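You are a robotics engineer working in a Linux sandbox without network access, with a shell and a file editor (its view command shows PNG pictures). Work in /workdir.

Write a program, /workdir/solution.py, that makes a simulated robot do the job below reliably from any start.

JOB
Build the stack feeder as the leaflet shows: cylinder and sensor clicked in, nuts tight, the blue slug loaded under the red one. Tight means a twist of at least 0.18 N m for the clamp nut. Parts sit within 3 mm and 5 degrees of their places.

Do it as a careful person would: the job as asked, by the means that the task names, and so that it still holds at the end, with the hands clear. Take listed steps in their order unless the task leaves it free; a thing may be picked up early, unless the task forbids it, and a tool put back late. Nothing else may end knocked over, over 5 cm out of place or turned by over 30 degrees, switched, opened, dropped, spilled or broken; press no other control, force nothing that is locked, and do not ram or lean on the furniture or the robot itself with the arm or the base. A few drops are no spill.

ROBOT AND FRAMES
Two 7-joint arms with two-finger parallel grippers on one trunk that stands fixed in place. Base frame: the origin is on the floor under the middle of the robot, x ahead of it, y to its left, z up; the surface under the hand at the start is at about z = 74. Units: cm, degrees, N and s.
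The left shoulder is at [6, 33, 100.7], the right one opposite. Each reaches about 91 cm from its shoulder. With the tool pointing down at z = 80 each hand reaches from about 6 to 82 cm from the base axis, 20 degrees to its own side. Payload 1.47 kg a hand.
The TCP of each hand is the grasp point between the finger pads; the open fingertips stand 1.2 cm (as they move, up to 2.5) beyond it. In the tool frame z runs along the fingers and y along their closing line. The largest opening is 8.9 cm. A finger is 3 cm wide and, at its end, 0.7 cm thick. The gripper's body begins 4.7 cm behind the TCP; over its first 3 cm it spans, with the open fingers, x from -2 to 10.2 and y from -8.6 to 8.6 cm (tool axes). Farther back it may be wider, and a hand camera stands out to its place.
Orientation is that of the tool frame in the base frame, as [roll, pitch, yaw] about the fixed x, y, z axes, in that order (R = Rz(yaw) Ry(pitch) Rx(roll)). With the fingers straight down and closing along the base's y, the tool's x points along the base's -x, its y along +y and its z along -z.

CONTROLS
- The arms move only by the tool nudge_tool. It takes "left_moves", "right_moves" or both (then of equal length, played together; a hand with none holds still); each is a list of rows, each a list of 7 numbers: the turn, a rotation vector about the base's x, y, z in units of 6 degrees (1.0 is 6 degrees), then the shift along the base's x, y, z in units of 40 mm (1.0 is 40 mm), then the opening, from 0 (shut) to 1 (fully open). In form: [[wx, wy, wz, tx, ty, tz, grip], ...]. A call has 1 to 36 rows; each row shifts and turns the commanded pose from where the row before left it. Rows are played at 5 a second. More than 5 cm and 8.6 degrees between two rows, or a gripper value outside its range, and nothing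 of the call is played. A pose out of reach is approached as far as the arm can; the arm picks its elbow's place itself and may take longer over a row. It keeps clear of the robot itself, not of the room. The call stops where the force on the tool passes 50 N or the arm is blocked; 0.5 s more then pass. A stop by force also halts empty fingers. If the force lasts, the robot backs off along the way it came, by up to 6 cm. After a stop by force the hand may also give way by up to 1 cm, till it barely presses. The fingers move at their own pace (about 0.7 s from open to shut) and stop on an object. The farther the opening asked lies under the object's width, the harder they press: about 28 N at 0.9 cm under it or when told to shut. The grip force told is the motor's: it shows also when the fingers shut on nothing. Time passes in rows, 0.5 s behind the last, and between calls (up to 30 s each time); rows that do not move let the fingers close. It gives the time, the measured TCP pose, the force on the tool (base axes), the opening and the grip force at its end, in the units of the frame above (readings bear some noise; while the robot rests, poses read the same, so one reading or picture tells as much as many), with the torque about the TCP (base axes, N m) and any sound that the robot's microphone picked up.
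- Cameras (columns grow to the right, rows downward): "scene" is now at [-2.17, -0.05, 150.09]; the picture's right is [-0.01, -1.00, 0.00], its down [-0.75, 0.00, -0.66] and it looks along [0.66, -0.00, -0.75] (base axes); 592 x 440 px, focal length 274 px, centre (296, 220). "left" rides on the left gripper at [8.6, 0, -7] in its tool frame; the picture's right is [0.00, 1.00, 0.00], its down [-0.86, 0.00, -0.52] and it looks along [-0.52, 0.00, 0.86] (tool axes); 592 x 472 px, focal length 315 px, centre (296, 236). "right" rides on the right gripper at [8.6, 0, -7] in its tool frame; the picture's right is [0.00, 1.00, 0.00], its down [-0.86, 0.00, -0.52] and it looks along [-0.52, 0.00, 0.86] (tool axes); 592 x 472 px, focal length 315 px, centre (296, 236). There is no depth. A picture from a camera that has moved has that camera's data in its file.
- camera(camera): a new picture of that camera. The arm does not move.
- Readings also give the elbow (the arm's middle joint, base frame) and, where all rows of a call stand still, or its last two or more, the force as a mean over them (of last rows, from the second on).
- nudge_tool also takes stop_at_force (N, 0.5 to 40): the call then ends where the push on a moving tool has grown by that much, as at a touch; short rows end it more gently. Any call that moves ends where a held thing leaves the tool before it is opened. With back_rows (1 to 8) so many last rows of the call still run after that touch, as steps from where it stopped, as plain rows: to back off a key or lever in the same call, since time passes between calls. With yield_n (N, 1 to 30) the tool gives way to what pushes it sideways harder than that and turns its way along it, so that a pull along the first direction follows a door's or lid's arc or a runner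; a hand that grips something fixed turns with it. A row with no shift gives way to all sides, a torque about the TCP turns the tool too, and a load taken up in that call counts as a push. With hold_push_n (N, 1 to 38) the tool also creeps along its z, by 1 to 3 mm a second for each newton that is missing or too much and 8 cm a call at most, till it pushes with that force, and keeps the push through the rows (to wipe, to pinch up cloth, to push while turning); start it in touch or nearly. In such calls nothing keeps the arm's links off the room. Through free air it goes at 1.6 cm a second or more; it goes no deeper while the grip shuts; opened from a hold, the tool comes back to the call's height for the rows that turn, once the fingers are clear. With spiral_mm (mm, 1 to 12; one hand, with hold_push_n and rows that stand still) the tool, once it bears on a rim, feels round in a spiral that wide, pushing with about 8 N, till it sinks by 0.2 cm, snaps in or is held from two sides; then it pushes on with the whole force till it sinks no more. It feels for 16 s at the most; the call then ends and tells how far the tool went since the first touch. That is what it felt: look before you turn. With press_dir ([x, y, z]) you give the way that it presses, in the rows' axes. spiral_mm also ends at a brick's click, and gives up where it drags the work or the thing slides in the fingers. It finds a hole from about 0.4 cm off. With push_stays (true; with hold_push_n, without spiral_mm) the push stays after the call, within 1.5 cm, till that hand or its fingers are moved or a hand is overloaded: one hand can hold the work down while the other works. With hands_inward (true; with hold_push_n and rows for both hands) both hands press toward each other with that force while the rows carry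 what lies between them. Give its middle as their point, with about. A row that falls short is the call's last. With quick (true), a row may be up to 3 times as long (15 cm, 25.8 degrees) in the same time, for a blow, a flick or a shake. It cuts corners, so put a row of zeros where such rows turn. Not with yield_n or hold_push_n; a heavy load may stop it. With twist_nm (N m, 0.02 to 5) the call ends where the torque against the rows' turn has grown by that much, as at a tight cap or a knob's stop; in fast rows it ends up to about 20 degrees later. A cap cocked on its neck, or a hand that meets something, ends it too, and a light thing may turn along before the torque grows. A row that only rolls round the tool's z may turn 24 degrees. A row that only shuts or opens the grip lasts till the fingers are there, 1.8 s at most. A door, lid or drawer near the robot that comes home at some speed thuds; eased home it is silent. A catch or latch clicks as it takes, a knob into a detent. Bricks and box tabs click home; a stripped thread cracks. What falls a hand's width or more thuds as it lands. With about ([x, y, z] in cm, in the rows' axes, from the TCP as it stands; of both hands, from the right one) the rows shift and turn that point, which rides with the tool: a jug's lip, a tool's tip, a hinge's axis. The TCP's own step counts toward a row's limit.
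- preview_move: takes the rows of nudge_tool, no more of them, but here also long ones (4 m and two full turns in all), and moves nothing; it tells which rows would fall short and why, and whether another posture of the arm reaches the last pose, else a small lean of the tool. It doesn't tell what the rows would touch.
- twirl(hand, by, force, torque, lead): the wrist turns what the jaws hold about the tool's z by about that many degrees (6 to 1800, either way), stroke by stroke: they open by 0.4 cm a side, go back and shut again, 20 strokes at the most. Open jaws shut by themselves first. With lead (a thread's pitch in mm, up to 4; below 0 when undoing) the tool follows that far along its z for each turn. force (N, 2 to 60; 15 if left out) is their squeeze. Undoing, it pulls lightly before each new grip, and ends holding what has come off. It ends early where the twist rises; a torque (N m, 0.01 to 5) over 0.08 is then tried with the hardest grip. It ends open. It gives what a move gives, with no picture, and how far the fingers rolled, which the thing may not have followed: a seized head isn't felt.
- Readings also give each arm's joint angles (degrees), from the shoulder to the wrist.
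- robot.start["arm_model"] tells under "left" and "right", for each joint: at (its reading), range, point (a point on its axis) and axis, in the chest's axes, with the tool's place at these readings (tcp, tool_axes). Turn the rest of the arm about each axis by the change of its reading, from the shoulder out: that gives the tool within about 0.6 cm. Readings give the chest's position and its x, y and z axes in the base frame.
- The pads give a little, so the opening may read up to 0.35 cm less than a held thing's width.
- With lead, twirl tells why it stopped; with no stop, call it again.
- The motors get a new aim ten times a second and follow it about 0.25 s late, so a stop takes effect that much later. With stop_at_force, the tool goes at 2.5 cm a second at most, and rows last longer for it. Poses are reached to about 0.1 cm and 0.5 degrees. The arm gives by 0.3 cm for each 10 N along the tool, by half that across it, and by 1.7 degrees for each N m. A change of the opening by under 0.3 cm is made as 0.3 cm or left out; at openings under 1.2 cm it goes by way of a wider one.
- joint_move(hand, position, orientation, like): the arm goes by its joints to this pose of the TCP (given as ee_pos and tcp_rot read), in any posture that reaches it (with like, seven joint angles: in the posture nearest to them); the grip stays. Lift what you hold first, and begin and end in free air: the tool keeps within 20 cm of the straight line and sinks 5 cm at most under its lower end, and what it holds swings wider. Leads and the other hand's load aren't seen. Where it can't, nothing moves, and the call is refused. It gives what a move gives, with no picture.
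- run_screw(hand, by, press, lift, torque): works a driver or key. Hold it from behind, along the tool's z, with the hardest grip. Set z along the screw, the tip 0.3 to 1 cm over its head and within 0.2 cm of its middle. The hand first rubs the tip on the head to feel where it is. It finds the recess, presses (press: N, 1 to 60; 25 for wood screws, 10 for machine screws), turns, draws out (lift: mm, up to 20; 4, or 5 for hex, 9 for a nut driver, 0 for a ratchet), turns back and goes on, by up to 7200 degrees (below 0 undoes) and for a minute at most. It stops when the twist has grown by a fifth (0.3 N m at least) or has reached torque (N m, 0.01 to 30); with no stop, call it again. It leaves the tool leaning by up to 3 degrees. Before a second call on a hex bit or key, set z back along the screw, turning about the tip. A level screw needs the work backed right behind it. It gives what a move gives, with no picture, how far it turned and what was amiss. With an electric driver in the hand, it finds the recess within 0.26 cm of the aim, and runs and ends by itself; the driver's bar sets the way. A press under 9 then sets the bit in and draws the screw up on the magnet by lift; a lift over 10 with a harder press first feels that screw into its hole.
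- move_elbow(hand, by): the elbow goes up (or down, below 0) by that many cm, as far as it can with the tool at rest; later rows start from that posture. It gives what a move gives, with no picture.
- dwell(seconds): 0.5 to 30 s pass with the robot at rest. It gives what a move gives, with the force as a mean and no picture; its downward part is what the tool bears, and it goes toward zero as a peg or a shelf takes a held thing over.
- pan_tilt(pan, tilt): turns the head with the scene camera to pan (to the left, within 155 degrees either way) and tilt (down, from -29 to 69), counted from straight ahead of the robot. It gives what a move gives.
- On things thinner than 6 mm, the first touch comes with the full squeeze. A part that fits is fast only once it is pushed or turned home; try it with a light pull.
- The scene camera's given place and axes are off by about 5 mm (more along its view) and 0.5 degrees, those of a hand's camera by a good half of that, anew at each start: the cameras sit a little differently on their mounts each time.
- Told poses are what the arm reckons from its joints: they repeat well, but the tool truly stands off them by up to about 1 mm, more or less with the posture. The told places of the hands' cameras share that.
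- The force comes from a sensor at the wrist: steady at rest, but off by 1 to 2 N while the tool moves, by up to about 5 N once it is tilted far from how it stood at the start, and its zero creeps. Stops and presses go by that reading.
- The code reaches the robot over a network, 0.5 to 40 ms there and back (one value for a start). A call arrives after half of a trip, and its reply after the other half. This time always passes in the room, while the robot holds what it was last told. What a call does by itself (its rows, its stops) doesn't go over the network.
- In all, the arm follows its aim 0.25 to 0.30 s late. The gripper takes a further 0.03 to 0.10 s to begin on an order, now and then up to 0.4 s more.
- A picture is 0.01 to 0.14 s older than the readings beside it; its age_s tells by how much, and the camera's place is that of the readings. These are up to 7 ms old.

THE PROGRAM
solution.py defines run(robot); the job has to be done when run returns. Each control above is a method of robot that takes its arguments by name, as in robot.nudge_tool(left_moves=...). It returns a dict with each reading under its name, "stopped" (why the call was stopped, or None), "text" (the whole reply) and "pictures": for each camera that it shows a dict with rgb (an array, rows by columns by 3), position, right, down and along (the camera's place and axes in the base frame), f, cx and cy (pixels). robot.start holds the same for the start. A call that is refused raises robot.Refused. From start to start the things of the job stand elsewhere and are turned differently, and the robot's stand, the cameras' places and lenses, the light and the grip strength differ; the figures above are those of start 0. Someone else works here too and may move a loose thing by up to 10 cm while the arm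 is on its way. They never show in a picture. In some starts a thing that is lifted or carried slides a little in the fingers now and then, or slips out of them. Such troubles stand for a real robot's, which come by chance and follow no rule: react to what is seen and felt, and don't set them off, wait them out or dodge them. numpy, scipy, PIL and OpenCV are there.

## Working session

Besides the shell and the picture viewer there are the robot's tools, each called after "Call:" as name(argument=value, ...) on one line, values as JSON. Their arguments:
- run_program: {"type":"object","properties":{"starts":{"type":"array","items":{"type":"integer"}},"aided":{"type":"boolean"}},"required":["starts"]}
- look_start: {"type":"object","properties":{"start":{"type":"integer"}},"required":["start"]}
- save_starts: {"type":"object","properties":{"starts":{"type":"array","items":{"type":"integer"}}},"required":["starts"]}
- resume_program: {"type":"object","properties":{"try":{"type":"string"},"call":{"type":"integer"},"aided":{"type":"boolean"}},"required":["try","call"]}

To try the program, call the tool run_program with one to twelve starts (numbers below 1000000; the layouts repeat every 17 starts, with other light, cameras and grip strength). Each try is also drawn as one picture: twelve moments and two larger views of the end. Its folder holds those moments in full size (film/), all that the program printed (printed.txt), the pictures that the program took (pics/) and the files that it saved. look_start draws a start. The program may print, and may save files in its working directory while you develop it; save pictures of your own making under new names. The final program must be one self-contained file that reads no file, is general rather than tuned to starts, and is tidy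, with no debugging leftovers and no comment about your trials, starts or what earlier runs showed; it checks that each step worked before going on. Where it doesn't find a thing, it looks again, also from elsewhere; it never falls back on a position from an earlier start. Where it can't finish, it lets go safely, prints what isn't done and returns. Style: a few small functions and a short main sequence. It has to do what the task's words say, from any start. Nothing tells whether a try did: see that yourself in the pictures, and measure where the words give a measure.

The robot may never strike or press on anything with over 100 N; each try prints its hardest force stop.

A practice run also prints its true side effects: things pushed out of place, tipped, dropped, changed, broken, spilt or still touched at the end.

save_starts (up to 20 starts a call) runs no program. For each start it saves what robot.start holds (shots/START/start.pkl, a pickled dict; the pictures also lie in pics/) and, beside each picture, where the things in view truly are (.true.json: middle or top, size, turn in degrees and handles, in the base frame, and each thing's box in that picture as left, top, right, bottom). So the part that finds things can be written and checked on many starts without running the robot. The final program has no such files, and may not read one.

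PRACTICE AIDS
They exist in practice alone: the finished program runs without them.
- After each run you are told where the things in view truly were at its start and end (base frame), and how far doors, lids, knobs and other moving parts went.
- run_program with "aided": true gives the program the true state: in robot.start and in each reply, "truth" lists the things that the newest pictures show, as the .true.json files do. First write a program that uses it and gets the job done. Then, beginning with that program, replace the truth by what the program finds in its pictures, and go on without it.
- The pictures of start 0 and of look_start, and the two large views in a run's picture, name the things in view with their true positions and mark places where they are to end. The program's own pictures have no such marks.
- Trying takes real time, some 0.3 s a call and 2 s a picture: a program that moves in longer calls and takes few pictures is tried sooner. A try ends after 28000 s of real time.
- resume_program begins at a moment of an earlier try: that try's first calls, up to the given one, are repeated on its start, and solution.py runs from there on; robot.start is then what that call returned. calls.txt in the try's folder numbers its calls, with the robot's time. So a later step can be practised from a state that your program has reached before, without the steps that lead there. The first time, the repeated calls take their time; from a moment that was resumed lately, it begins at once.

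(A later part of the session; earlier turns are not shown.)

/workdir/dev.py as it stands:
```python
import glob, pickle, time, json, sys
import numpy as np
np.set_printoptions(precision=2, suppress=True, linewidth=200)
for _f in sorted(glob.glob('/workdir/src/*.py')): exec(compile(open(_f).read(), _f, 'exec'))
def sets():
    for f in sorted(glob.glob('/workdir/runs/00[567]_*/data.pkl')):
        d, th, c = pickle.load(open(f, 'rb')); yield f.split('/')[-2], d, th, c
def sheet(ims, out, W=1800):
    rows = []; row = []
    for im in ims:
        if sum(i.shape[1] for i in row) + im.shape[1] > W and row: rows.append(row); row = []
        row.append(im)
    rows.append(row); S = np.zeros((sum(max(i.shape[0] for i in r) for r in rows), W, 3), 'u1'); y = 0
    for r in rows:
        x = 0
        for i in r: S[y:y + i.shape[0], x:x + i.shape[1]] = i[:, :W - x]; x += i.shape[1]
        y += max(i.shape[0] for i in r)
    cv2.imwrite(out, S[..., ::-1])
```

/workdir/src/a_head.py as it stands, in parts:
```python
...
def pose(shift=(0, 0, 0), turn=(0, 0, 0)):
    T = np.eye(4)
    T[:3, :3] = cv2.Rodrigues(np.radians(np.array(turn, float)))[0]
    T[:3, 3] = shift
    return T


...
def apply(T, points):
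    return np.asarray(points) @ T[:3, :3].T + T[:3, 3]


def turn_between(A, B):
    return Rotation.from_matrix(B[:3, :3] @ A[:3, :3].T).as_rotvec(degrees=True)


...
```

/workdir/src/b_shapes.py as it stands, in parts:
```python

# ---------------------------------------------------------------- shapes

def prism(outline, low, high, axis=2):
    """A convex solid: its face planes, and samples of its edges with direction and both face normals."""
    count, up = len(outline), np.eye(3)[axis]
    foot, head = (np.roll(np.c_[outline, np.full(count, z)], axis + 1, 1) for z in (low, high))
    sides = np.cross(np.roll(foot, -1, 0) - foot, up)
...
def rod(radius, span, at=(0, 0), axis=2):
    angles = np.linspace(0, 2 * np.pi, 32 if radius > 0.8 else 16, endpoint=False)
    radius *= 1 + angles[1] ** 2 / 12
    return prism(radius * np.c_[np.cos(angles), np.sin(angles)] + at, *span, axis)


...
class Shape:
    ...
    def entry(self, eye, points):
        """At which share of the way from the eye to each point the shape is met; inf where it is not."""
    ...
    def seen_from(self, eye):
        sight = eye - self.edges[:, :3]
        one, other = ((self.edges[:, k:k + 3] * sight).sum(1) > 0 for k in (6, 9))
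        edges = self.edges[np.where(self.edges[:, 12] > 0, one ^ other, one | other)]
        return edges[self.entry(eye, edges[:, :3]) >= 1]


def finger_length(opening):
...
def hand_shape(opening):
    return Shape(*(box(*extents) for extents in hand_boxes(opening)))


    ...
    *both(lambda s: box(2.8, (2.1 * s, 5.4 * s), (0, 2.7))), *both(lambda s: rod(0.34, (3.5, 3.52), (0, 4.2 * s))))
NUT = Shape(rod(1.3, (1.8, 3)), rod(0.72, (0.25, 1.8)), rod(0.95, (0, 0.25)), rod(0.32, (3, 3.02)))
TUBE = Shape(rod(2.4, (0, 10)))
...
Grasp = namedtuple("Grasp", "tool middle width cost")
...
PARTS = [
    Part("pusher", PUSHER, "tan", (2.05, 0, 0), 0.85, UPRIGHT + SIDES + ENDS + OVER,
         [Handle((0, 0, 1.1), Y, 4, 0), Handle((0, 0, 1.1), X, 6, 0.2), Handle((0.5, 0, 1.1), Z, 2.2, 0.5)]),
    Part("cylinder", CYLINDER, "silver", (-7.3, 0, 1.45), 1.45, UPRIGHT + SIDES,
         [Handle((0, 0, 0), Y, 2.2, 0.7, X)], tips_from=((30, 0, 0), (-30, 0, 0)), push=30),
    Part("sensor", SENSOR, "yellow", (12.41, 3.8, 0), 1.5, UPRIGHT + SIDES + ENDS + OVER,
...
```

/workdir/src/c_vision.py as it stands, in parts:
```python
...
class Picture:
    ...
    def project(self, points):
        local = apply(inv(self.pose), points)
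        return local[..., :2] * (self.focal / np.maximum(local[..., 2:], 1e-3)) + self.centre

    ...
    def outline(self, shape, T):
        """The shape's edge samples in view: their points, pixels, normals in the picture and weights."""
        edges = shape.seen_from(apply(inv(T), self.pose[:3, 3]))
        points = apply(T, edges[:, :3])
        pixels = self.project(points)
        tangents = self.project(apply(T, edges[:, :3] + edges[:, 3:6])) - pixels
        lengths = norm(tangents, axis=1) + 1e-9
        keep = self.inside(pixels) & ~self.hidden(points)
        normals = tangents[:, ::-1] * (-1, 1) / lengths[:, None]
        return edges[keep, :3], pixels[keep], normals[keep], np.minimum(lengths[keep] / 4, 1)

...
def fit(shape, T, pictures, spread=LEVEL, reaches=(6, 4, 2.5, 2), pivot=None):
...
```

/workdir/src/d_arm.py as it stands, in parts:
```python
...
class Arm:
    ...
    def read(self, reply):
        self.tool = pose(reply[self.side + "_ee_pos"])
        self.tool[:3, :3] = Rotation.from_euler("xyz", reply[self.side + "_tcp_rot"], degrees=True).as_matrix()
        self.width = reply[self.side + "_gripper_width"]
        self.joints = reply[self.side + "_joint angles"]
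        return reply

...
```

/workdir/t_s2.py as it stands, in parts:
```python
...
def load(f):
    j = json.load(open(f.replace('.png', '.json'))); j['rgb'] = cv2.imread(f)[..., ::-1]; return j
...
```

View /workdir/runs/002_start0/leaf_all.png

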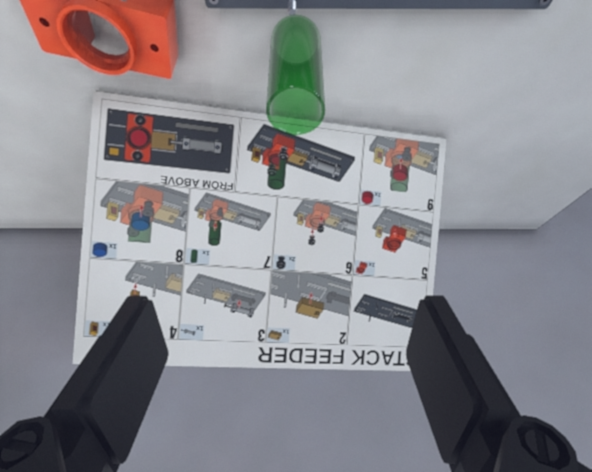

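```bash
cd /workdir && cat > t_slide.py <<'E'
from dev import *
P = {p.name: p for p in PARTS}
HELD = (0.03, 0.1, 0.03, .1, .15, .1)
def measure(part, T, pic, pivot):
    slides = [pivot @ pose((x, 0, z), (0, pitch, 0)) @ inv(pivot) @ T for x, z, pitch in product((-0.5, 0, 0.5), (-.5, 0, 0.6), (-12, 0, 12))]
    held = fit(part.shape, T, [pic], HELD, (10, 6, 4, 2.5, 2), pivot)
    slid = max((fit(part.shape, S, [pic], (0.1, 0.1, 0.1, .3, 3, .3), (10, 6, 4, 2.5, 2), pivot) for S in slides), key=lambda f: f.score)
    return held, slid
for run in sys.argv[1:]:
  last = None
  for f in sorted(glob.glob(f'runs/{run}*/hold_*.pkl')):
    h = pickle.load(open(f, 'rb')); part = P[h['part']]; g = Grasp(*h['grasp']); n = int(f[-7:-4])
    if last is not None and n - last <= 8: last = n; continue
    offset = h['offset']; last = n
    pic = Picture(h['shot'], h['fix']); pic.screens = [(hand_shape(round(h['width'], 1)), h['tool'])]
    T = h['tool'] @ offset; pivot = h['tool'] @ pose(apply(offset, g.middle))
    for d in [(0, 0, 0), (0, -.3, 0), (.3, 0, 0), (0, 0, 6)]:
        S = pivot @ pose((d[0], 0, d[1]), (0, d[2], 0)) @ inv(pivot) @ T
        s = f'{n} {part.name[:6]:6} {str(d):14}'
        for q in measure(part, S, pic, pivot):
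            c = inv(pivot) @ q.pose @ inv(T) @ pivot
            s += ' | %5.2f %5.2f %5.2f  %4.1f %4.1f %4.1f  %.2f' % (*c[:3, 3], *turn_between(np.eye(4), c), q.support)
        print(s)
E
time python t_slide.py 011
```

```text
49 pusher (0, 0, 0)      | -0.04 -0.07  0.04  -0.0 -0.1 -0.0  0.72 | -0.12 -0.07  0.12  -0.1 -0.8 -0.1  0.82
49 pusher (0, -0.3, 0)   |  0.07 -0.07 -0.20   0.0 -0.1 -0.0  0.35 | -0.12 -0.07  0.13  -0.1 -0.8 -0.1  0.81
49 pusher (0.3, 0, 0)    |  0.16 -0.06 -0.09  -0.0  0.0  0.0  0.40 | -0.12 -0.07  0.12  -0.0 -0.8 -0.1  0.82
49 pusher (0, 0, 6)      |  0.00 -0.07 -0.00  -0.0  6.0 -0.0  0.42 | -0.13 -0.07  0.13  -0.1 -0.9 -0.1  0.82
77 cylind (0, 0, 0)      | -0.02 -0.09 -0.00   0.0 -0.0 -0.1  0.54 | -0.04 -0.07  0.04   0.3  0.5 -0.5  0.61
77 cylind (0, -0.3, 0)   |  0.03 -0.13 -0.22   0.0 -0.0 -0.0  0.48 | -0.06 -0.06  0.08   0.3  0.0 -0.5  0.61
77 cylind (0.3, 0, 0)    |  0.22 -0.08 -0.06   0.1  0.0 -0.1  0.38 | -0.02 -0.07  0.01   0.3  0.7 -0.5  0.60
77 cylind (0, 0, 6)      | -0.04 -0.11 -0.05   0.0  6.0 -0.1  0.34 | -0.04 -0.07  0.05   0.3  0.3 -0.5  0.61
101 cylind (0, 0, 0)      | -0.09 -0.15 -0.01  -0.0  0.2 -0.0  0.52 | -0.15 -0.15  0.04   0.0  0.2 -0.0  0.57
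101 cylind (0, -0.3, 0)   | -0.04 -0.14 -0.19  -0.0 -0.0  0.1  0.41 | -0.16 -0.15  0.05   0.0  0.1 -0.1  0.57
101 cylind (0.3, 0, 0)    |  0.28 -0.13 -0.06  -0.0  0.0  0.1  0.29 | -0.17 -0.15  0.05   0.1  0.1 -0.1  0.59
101 cylind (0, 0, 6)      | -0.01 -0.13 -0.05   0.0  6.0 -0.0  0.41 | -0.16 -0.15  0.05   0.1  0.2 -0.1  0.59
130 sensor (0, 0, 0)      | -0.04  0.06  0.00   0.0  0.1 -0.0  0.65 | -0.11  0.07  0.10   0.0  0.8 -0.1  0.78
130 sensor (0, -0.3, 0)   |  0.08  0.08 -0.22   0.0 -0.1 -0.0  0.49 | -0.13  0.07  0.13   0.0  0.8 -0.1  0.79
130 sensor (0.3, 0, 0)    |  0.20  0.09 -0.09  -0.0  0.0 -0.0  0.28 | -0.12  0.07  0.12   0.0  0.8 -0.1  0.78
130 sensor (0, 0, 6)      |  0.02  0.07  0.04   0.0  6.0 -0.0  0.48 | -0.10  0.07  0.10   0.0  0.9 -0.1  0.79
154 sensor (0, 0, 0)      | -0.08 -0.18 -0.08  -0.0 -0.0 -0.0  0.57 | -0.35 -0.17  0.02  -0.0 -4.1 -0.0  0.73
154 sensor (0, -0.3, 0)   |  0.04 -0.20 -0.25  -0.0  0.0 -0.0  0.60 | -0.30 -0.16  0.11  -0.1 -0.8 -0.0  0.79
154 sensor (0.3, 0, 0)    |  0.27 -0.18 -0.03  -0.0 -0.0 -0.0  0.24 | -0.26 -0.16  0.06  -0.1 -0.7 -0.0  0.78
154 sensor (0, 0, 6)      | -0.02 -0.18 -0.02  -0.0  6.0 -0.0  0.40 | -0.18 -0.17 -0.01  -0.1 -0.7 -0.0  0.72
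180 sensor (0, 0, 0)      |  0.02  0.11 -0.01   0.0  0.0 -0.0  0.58 | -0.13  0.09  0.30   0.1  1.2  0.0  0.80
180 sensor (0, -0.3, 0)   |  0.13  0.13 -0.17   0.0 -0.0 -0.0  0.46 | -0.07  0.09  0.24   0.1  0.7  0.0  0.80
180 sensor (0.3, 0, 0)    |  0.20  0.09 -0.06   0.0 -0.1 -0.0  0.56 | -0.16  0.08  0.34   0.0  1.0  0.0  0.77
180 sensor (0, 0, 6)      | -0.00  0.11  0.02   0.0  6.0 -0.0  0.64 | -0.11  0.09  0.28   0.1  0.9  0.0  0.80
212 bridge (0, 0, 0)      |  0.05  0.03  0.05  -0.0 -0.2 -0.1  0.60 |  0.05  0.03  0.06  -0.2 -0.3 -0.2  0.61
212 bridge (0, -0.3, 0)   |  0.14 -0.01 -0.24   0.0 -0.1  0.0  0.29 |  0.05  0.03  0.07  -0.2 -0.3 -0.2  0.61
212 bridge (0.3, 0, 0)    |  0.08  0.02  0.03  -0.0 -0.2 -0.1  0.57 |  0.05  0.03  0.06  -0.2 -0.3 -0.3  0.61
212 bridge (0, 0, 6)      | -0.07 -0.09  0.06   0.0  6.0 -0.0  0.34 |  0.02  0.02  0.18   0.0  0.5 -0.2  0.60
241 near n (0, 0, 0)      | -0.03  0.11 -0.01   0.0 -0.0 -0.0  0.50 | -0.30  0.08  0.19  -0.1  2.2 -0.0  0.70
241 near n (0, -0.3, 0)   |  0.04  0.09 -0.26   0.0  0.0  0.0  0.51 | -0.29  0.08  0.18  -0.1  2.5 -0.0  0.70
241 near n (0.3, 0, 0)    |  0.19  0.08 -0.09   0.0 -0.0  0.0  0.35 | -0.24  0.09  0.13  -0.1  1.9 -0.0  0.69
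241 near n (0, 0, 6)      | -0.05  0.09 -0.03   0.0  6.0 -0.0  0.53 | -0.31  0.08  0.20  -0.1  1.9 -0.0  0.70
real	0m5.805s
user	0m5.911s
sys	0m0.048s
```

```bash
cd /workdir && cat > t_bev.py <<'E'
from dev import *
P = {p.name: p for p in PARTS}
old = Shape.seen_from
B = [0, 0]
def seen(self, eye):
    e = old(self, eye).copy()
    e[:, :3] -= (e[:, 6:9] + e[:, 9:12]) * np.where(e[:, 12:] > 0, B[1] / 2, B[0])
    return e
Shape.seen_from = seen
for run in sys.argv[1:]:
  last = None
  for f in sorted(glob.glob(f'runs/{run}*/hold_*.pkl')):
    h = pickle.load(open(f, 'rb')); part = P[h['part']]; g = Grasp(*h['grasp']); n = int(f[-7:-4])
    if last is None or n - last > 8: offset = h['offset']
    last = n
    pic = Picture(h['shot'], h['fix']); pic.screens = [(hand_shape(round(h['width'], 1)), h['tool'])]
    T = h['tool'] @ offset; pivot = h['tool'] @ pose(apply(offset, g.middle))
    s = f'{n} {part.name[:6]:6}'
    for b in [(0, 0), (.012, 0), (.025, 0), (.025, .02), (0.04, 0.03)]:
        B[:] = b
        q = fit(part.shape, T, [pic], (0.1, 0.1, 0.1, .3, 3, .3), (10, 6, 4, 2.5, 2, 2), pivot)
        c = inv(pivot) @ q.pose @ inv(T) @ pivot
        s += ' | %5.2f %5.2f %5.2f %4.1f %.2f' % (*c[:3, 3], turn_between(np.eye(4), c)[1], q.support)
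    print(s)
E
time python t_bev.py 011 012
```

```text
49 pusher | -0.11 -0.07  0.11 -0.8 0.81 | -0.07 -0.07  0.06 -0.7 0.83 | -0.02 -0.06  0.00 -0.7 0.84 | -0.02 -0.06  0.00 -0.7 0.84 |  0.03 -0.06 -0.06 -0.6 0.83
52 pusher | -0.12 -0.05  0.10 -0.8 0.81 | -0.08 -0.04  0.04 -0.7 0.84 | -0.03 -0.04 -0.01 -0.6 0.84 | -0.03 -0.04 -0.01 -0.6 0.84 |  0.01 -0.03 -0.06 -0.6 0.82
77 cylind | -0.04 -0.06  0.04  0.5 0.61 | -0.02 -0.06  0.02  0.3 0.63 |  0.00 -0.06 -0.03  0.4 0.63 |  0.00 -0.06 -0.08  1.5 0.60 |  0.03 -0.06 -0.13  1.6 0.62
101 cylind | -0.16 -0.15  0.05  0.2 0.58 | -0.12 -0.15  0.01  0.3 0.58 | -0.06 -0.15 -0.05  0.6 0.57 | -0.04 -0.15 -0.07  0.7 0.56 | -0.01 -0.15 -0.11  0.8 0.56
104 cylind | -0.15 -0.15  0.04  0.3 0.57 | -0.11 -0.15 -0.00  0.4 0.60 | -0.04 -0.14 -0.07  0.7 0.60 | -0.04 -0.14 -0.07  0.7 0.59 | -0.01 -0.14 -0.11  0.8 0.58
130 sensor | -0.09  0.07  0.09  1.0 0.78 | -0.03  0.06  0.02  1.0 0.80 |  0.04  0.06 -0.05  1.1 0.79 |  0.04  0.06 -0.05  1.1 0.79 |  0.11  0.06 -0.13  1.1 0.76
154 sensor | -0.18 -0.17 -0.02 -0.5 0.73 | -0.17 -0.16 -0.04 -0.6 0.78 | -0.13 -0.16 -0.09 -0.8 0.80 | -0.13 -0.16 -0.09 -0.8 0.80 | -0.07 -0.15 -0.16 -0.8 0.79
180 sensor |  0.02  0.11 -0.00  3.5 0.68 |  0.06  0.10 -0.04  3.9 0.69 |  0.10  0.10 -0.08  4.4 0.71 |  0.10  0.10 -0.08  4.4 0.71 |  0.12  0.09 -0.11  5.2 0.66
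183 sensor | -0.03  0.10  0.17  0.8 0.80 |  0.01  0.09  0.12  0.7 0.84 |  0.07  0.09  0.06  0.8 0.84 |  0.07  0.09  0.06  0.8 0.84 |  0.14  0.08 -0.01  0.9 0.81
186 sensor | -0.00  0.04  0.13  0.7 0.73 |  0.02  0.02  0.11  0.8 0.76 |  0.07  0.02  0.06  0.8 0.77 |  0.07  0.02  0.06  0.8 0.77 |  0.13  0.03  0.00  0.9 0.76
212 bridge |  0.05  0.03  0.06 -0.3 0.61 |  0.08  0.03  0.02 -0.2 0.58 |  0.11  0.03 -0.02 -0.3 0.56 |  0.11  0.03 -0.02 -0.3 0.56 |  0.14  0.03 -0.07 -0.2 0.53
215 bridge |  0.08  0.06  0.07 -0.3 0.61 |  0.11  0.06  0.03 -0.3 0.58 |  0.14  0.06 -0.01 -0.3 0.56 |  0.14  0.06 -0.01 -0.3 0.56 |  0.18  0.05 -0.05 -0.4 0.53
241 near n | -0.19  0.09  0.08  1.7 0.67 | -0.15  0.09  0.04  1.8 0.66 | -0.09  0.09 -0.02  2.0 0.63 | -0.08  0.09 -0.03  2.1 0.63 | -0.00  0.09 -0.11  2.4 0.59
244 near n | -0.16  0.12  0.11  1.6 0.67 | -0.13  0.12  0.07  1.9 0.67 | -0.07  0.12  0.02  2.0 0.64 | -0.06  0.12  0.01  2.0 0.64 |  0.01  0.12 -0.07  2.3 0.60
real	0m0.940s
user	0m1.117s
sys	0m0.028s
```

```bash
cd /workdir && python - <<'E'
import re
p='src/b_shapes.py'; s=open(p).read()
s=s.replace('''        edges = self.edges[np.where(self.edges[:, 12] > 0, one ^ other, one | other)]
        return edges[self.entry(eye, edges[:, :3]) >= 1]
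''','''        edges = self.edges[np.where(self.edges[:, 12] > 0, one ^ other, one | other)]
        edges = edges[self.entry(eye, edges[:, :3]) >= 1]
        return edges[:, :3] - BEVEL * (edges[:, 6:9] + edges[:, 9:12]) * (1 - edges[:, 12:]), edges[:, 3:6]
''').replace('''        sight = eye - self.edges[:, :3]
''','''        """The edge samples that show, and their directions."""
        sight = eye - self.edges[:, :3]
''').replace('''# ---------------------------------------------------------------- shapes

''','''# ---------------------------------------------------------------- shapes

BEVEL = 0.015  # by so much a rounded edge seems to lie inside its faces


''').replace("NUT = Shape(rod(1.3, (1.8, 3))","NUT = Shape(rod(1.28, (1.8, 3))")
open(p,'w').write(s)
p='src/c_vision.py'; s=open(p).read()
s=s.replace('''        edges = shape.seen_from(apply(inv(T), self.pose[:3, 3]))
        points = apply(T, edges[:, :3])
''','''        samples, directions = shape.seen_from(apply(inv(T), self.pose[:3, 3]))
        points = apply(T, samples)
''').replace("self.project(apply(T, edges[:, :3] + edges[:, 3:6])) - pixels","self.project(apply(T, samples + directions)) - pixels").replace("return edges[keep, :3], pixels[keep]","return samples[keep], pixels[keep]")
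open(p,'w').write(s)
E
sed -i 's/^HELD = .*/HELD = (0.04, 0.1, 0.04, .1, .3, .1)/' t_slide.py; python t_slide.py 011; tail -30 runs/011_start35/printed.txt | cut -c1-200 | tail -5; ls runs/011_start35 | grep -v "dbg\|hold"; cat shots/0/pics/000_scene.true.json | head -c 1500
```

```text
49 pusher (0, 0, 0)      | -0.03 -0.07  0.02  -0.0 -0.3 -0.0  0.81 | -0.07 -0.07  0.06  -0.1 -0.7 -0.1  0.83
49 pusher (0, -0.3, 0)   |  0.04 -0.06 -0.07   0.0 -0.1 -0.0  0.67 | -0.07 -0.07  0.06  -0.1 -0.8 -0.1  0.83
49 pusher (0.3, 0, 0)    |  0.07 -0.06 -0.07  -0.0  0.1 -0.0  0.65 | -0.05 -0.07  0.04  -0.0 -0.6 -0.1  0.84
49 pusher (0, 0, 6)      |  0.02 -0.06  0.02  -0.0  5.9 -0.0  0.45 | -0.05 -0.07  0.04  -0.1 -0.7 -0.1  0.83
77 cylind (0, 0, 0)      | -0.02 -0.08  0.02   0.0  0.2 -0.1  0.57 | -0.01 -0.07  0.00   0.3  0.4 -0.5  0.63
77 cylind (0, -0.3, 0)   |  0.04 -0.10 -0.14   0.0 -0.1 -0.1  0.53 | -0.03 -0.06  0.03   0.3  0.2 -0.5  0.63
77 cylind (0.3, 0, 0)    |  0.15 -0.10 -0.07   0.0  0.4 -0.1  0.41 |  0.00 -0.07 -0.04   0.3  0.6 -0.5  0.62
77 cylind (0, 0, 6)      | -0.03 -0.11 -0.05   0.0  5.6 -0.1  0.35 | -0.01 -0.06 -0.00   0.3  0.5 -0.5  0.63
101 cylind (0, 0, 0)      | -0.11 -0.15 -0.01   0.0  0.4 -0.1  0.58 | -0.11 -0.15  0.00   0.1  0.4 -0.1  0.60
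101 cylind (0, -0.3, 0)   | -0.04 -0.14 -0.09   0.0  0.5 -0.0  0.52 | -0.12 -0.15  0.01   0.1  0.3 -0.2  0.60
101 cylind (0.3, 0, 0)    |  0.35 -0.13 -0.19  -0.0 -0.3  0.1  0.34 | -0.12 -0.15  0.01   0.1  0.3 -0.2  0.59
101 cylind (0, 0, 6)      |  0.02 -0.14 -0.03   0.0  5.2  0.0  0.39 | -0.21 -0.13  0.14  -0.1 -1.5  0.1  0.57
130 sensor (0, 0, 0)      | -0.02  0.06  0.00   0.0  0.3 -0.0  0.76 | -0.00  0.06 -0.00   0.0  1.2 -0.1  0.80
130 sensor (0, -0.3, 0)   |  0.09  0.06 -0.18   0.0 -0.2 -0.0  0.61 | -0.06  0.06  0.05   0.0  0.9 -0.1  0.79
130 sensor (0.3, 0, 0)    |  0.09  0.06 -0.11   0.0  0.5 -0.0  0.65 | -0.05  0.06  0.04   0.0  0.9 -0.1  0.80
130 sensor (0, 0, 6)      |  0.04  0.06  0.07   0.0  5.8 -0.0  0.63 | -0.01  0.06  0.00   0.0  1.2 -0.1  0.80
154 sensor (0, 0, 0)      | -0.11 -0.16 -0.09  -0.0 -0.2 -0.0  0.74 | -0.14 -0.16 -0.07  -0.1 -0.5 -0.0  0.78
154 sensor (0, -0.3, 0)   |  0.02 -0.18 -0.25  -0.0  0.1 -0.0  0.64 | -0.25 -0.15  0.04  -0.1 -0.9 -0.0  0.80
154 sensor (0.3, 0, 0)    |  0.25 -0.13 -0.04  -0.0 -0.1 -0.0  0.16 | -0.26 -0.15  0.05  -0.1 -1.1 -0.0  0.80
154 sensor (0, 0, 6)      | -0.01 -0.16 -0.01  -0.0  5.9 -0.0  0.41 | -0.17 -0.16 -0.04  -0.1 -0.8 -0.0  0.78
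180 sensor (0, 0, 0)      |  0.07  0.10  0.08   0.0  0.0  0.0  0.73 | -0.03  0.08  0.20   0.0  0.8  0.0  0.80
180 sensor (0, -0.3, 0)   |  0.16  0.12 -0.16   0.0 -0.0 -0.0  0.60 | -0.00  0.09  0.17   0.1  0.9  0.0  0.81
180 sensor (0.3, 0, 0)    |  0.19  0.11 -0.04   0.0 -0.1 -0.0  0.69 |  0.11  0.10  0.04   0.2 -0.1  0.0  0.79
180 sensor (0, 0, 6)      |  0.02  0.10 -0.00   0.0  5.9 -0.0  0.68 | -0.07  0.08  0.26   0.0  1.2  0.0  0.77
212 bridge (0, 0, 0)      |  0.08  0.03  0.01  -0.0 -0.2 -0.1  0.57 |  0.09  0.03  0.01  -0.2 -0.2 -0.2  0.58
212 bridge (0, -0.3, 0)   |  0.06  0.01 -0.26   0.0 -2.6 -0.0  0.35 |  0.10  0.03  0.00  -0.2 -0.3 -0.2  0.57
212 bridge (0.3, 0, 0)    |  0.10  0.02 -0.00  -0.0 -0.3 -0.1  0.56 |  0.08  0.03  0.01  -0.2 -0.2 -0.2  0.58
212 bridge (0, 0, 6)      | -0.05 -0.06  0.05   0.0  5.9 -0.0  0.33 |  0.04  0.02  0.16  -0.0  0.4 -0.4  0.58
241 near n (0, 0, 0)      | -0.05  0.09 -0.04  -0.0  0.1 -0.0  0.63 | -0.08  0.09 -0.03  -0.0  0.8 -0.0  0.66
241 near n (0, -0.3, 0)   |  0.06  0.09 -0.21  -0.0  0.1  0.0  0.58 | -0.15  0.08  0.04  -0.0  1.4  0.0  0.67
241 near n (0.3, 0, 0)    |  0.17  0.09 -0.15   0.0  0.0  0.0  0.43 | -0.13  0.08  0.02  -0.0  1.5 -0.0  0.67
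241 near n (0, 0, 6)      | -0.05  0.08 -0.06   0.0  5.9 -0.0  0.59 | -0.09  0.08 -0.02  -0.0  1.1  0.0  0.67
    [362 t=808.0 nudge_tool ] right joints allow a turn about the tool's z of: [60.0, -320.0]
recognised near nut [ 70.79 -15.9   74.  ] [ 70.41 -17.71  74.93] [-50.  67.  60.] 0.67 [1. 1.]
TROUBLE no hand can get at it [364]
Not done: near nut, far nut, tube, blue slug, red slug. With the near nut: no hand can get at it.
    [365 t=816.0 nudge_tool ] right joints allow a turn about the tool's z of: [120.0, -360.0]
calls.txt
film
film.png
pics
printed.txt
solution.py
{"time_s": 0.0, "things": [{"name": "feed pusher", "centre": [47.7, 14.4, 75.1], "size": [6.0, 4.0, 2.2], "yaw": 74.0, "tilt": 0, "foot_top_z": [74.0, 76.2], "box": [240, 250, 262, 268]}, {"name": "tube bridge", "centre": [71.5, -18.1, 76.3], "size": [5.6, 10.8, 4.7], "yaw": 166.0, "tilt": 0, "foot_top_z": [74.0, 78.7], "box": [326, 194, 356, 215]}, {"name": "stack tube", "centre": [73.9, -1.7, 79.0], "size": [4.8, 4.8, 10.0], "yaw": 131.0, "tilt": 0, "foot_top_z": [74.0, 84.0], "box": [292, 180, 305, 208]}, {"name": "test slug", "centre": [46.8, 0.7, 75.2], "size": [4.0, 4.0, 2.5], "yaw": -3.0, "tilt": 0, "foot_top_z": [74.0, 76.5], "box": [286, 253, 299, 268]}, {"name": "test slug", "centre": [54.9, -29.9, 75.2], "size": [4.0, 4.0, 2.5], "yaw": 12.0, "tilt": 0, "foot_top_z": [74.0, 76.5], "box": [375, 233, 388, 246]}, {"name": "feed cylinder", "centre": [63.0, 33.1, 75.3], "size": [12.2, 2.6, 3.6], "yaw": 179.0, "tilt": 90, "foot_top_z": [74.0, 76.6], "box": [197, 210, 210, 238]}, {"name": "light sensor", "centre": [53.0, -10.1, 74.8], "size": [2.0, 1.6, 4.0], "yaw": 16.0, "tilt": 90, "foot_top_z": [74.0, 75.6], "box": [318, 241, 331, 250]}, {"name": "clamp nut", "centre": [52.7, -22.0, 75.5], "size":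 [2.6, 2.6, 3.0], "yaw": 2.0, "tilt": 0, "foot_top_z": [74.0, 77.0], "box": [356, 239, 364, 249]}, {"name": "clamp nut", "centre": [53.5, 5.6, 75.5], "size": [2.6, 2.6, 3.0], "yaw": 64.0, "tilt": 0, "foot_top_z": [74.0, 77.0], "box": [274, 238, 282, 248]}, {"name": "camera tray
```

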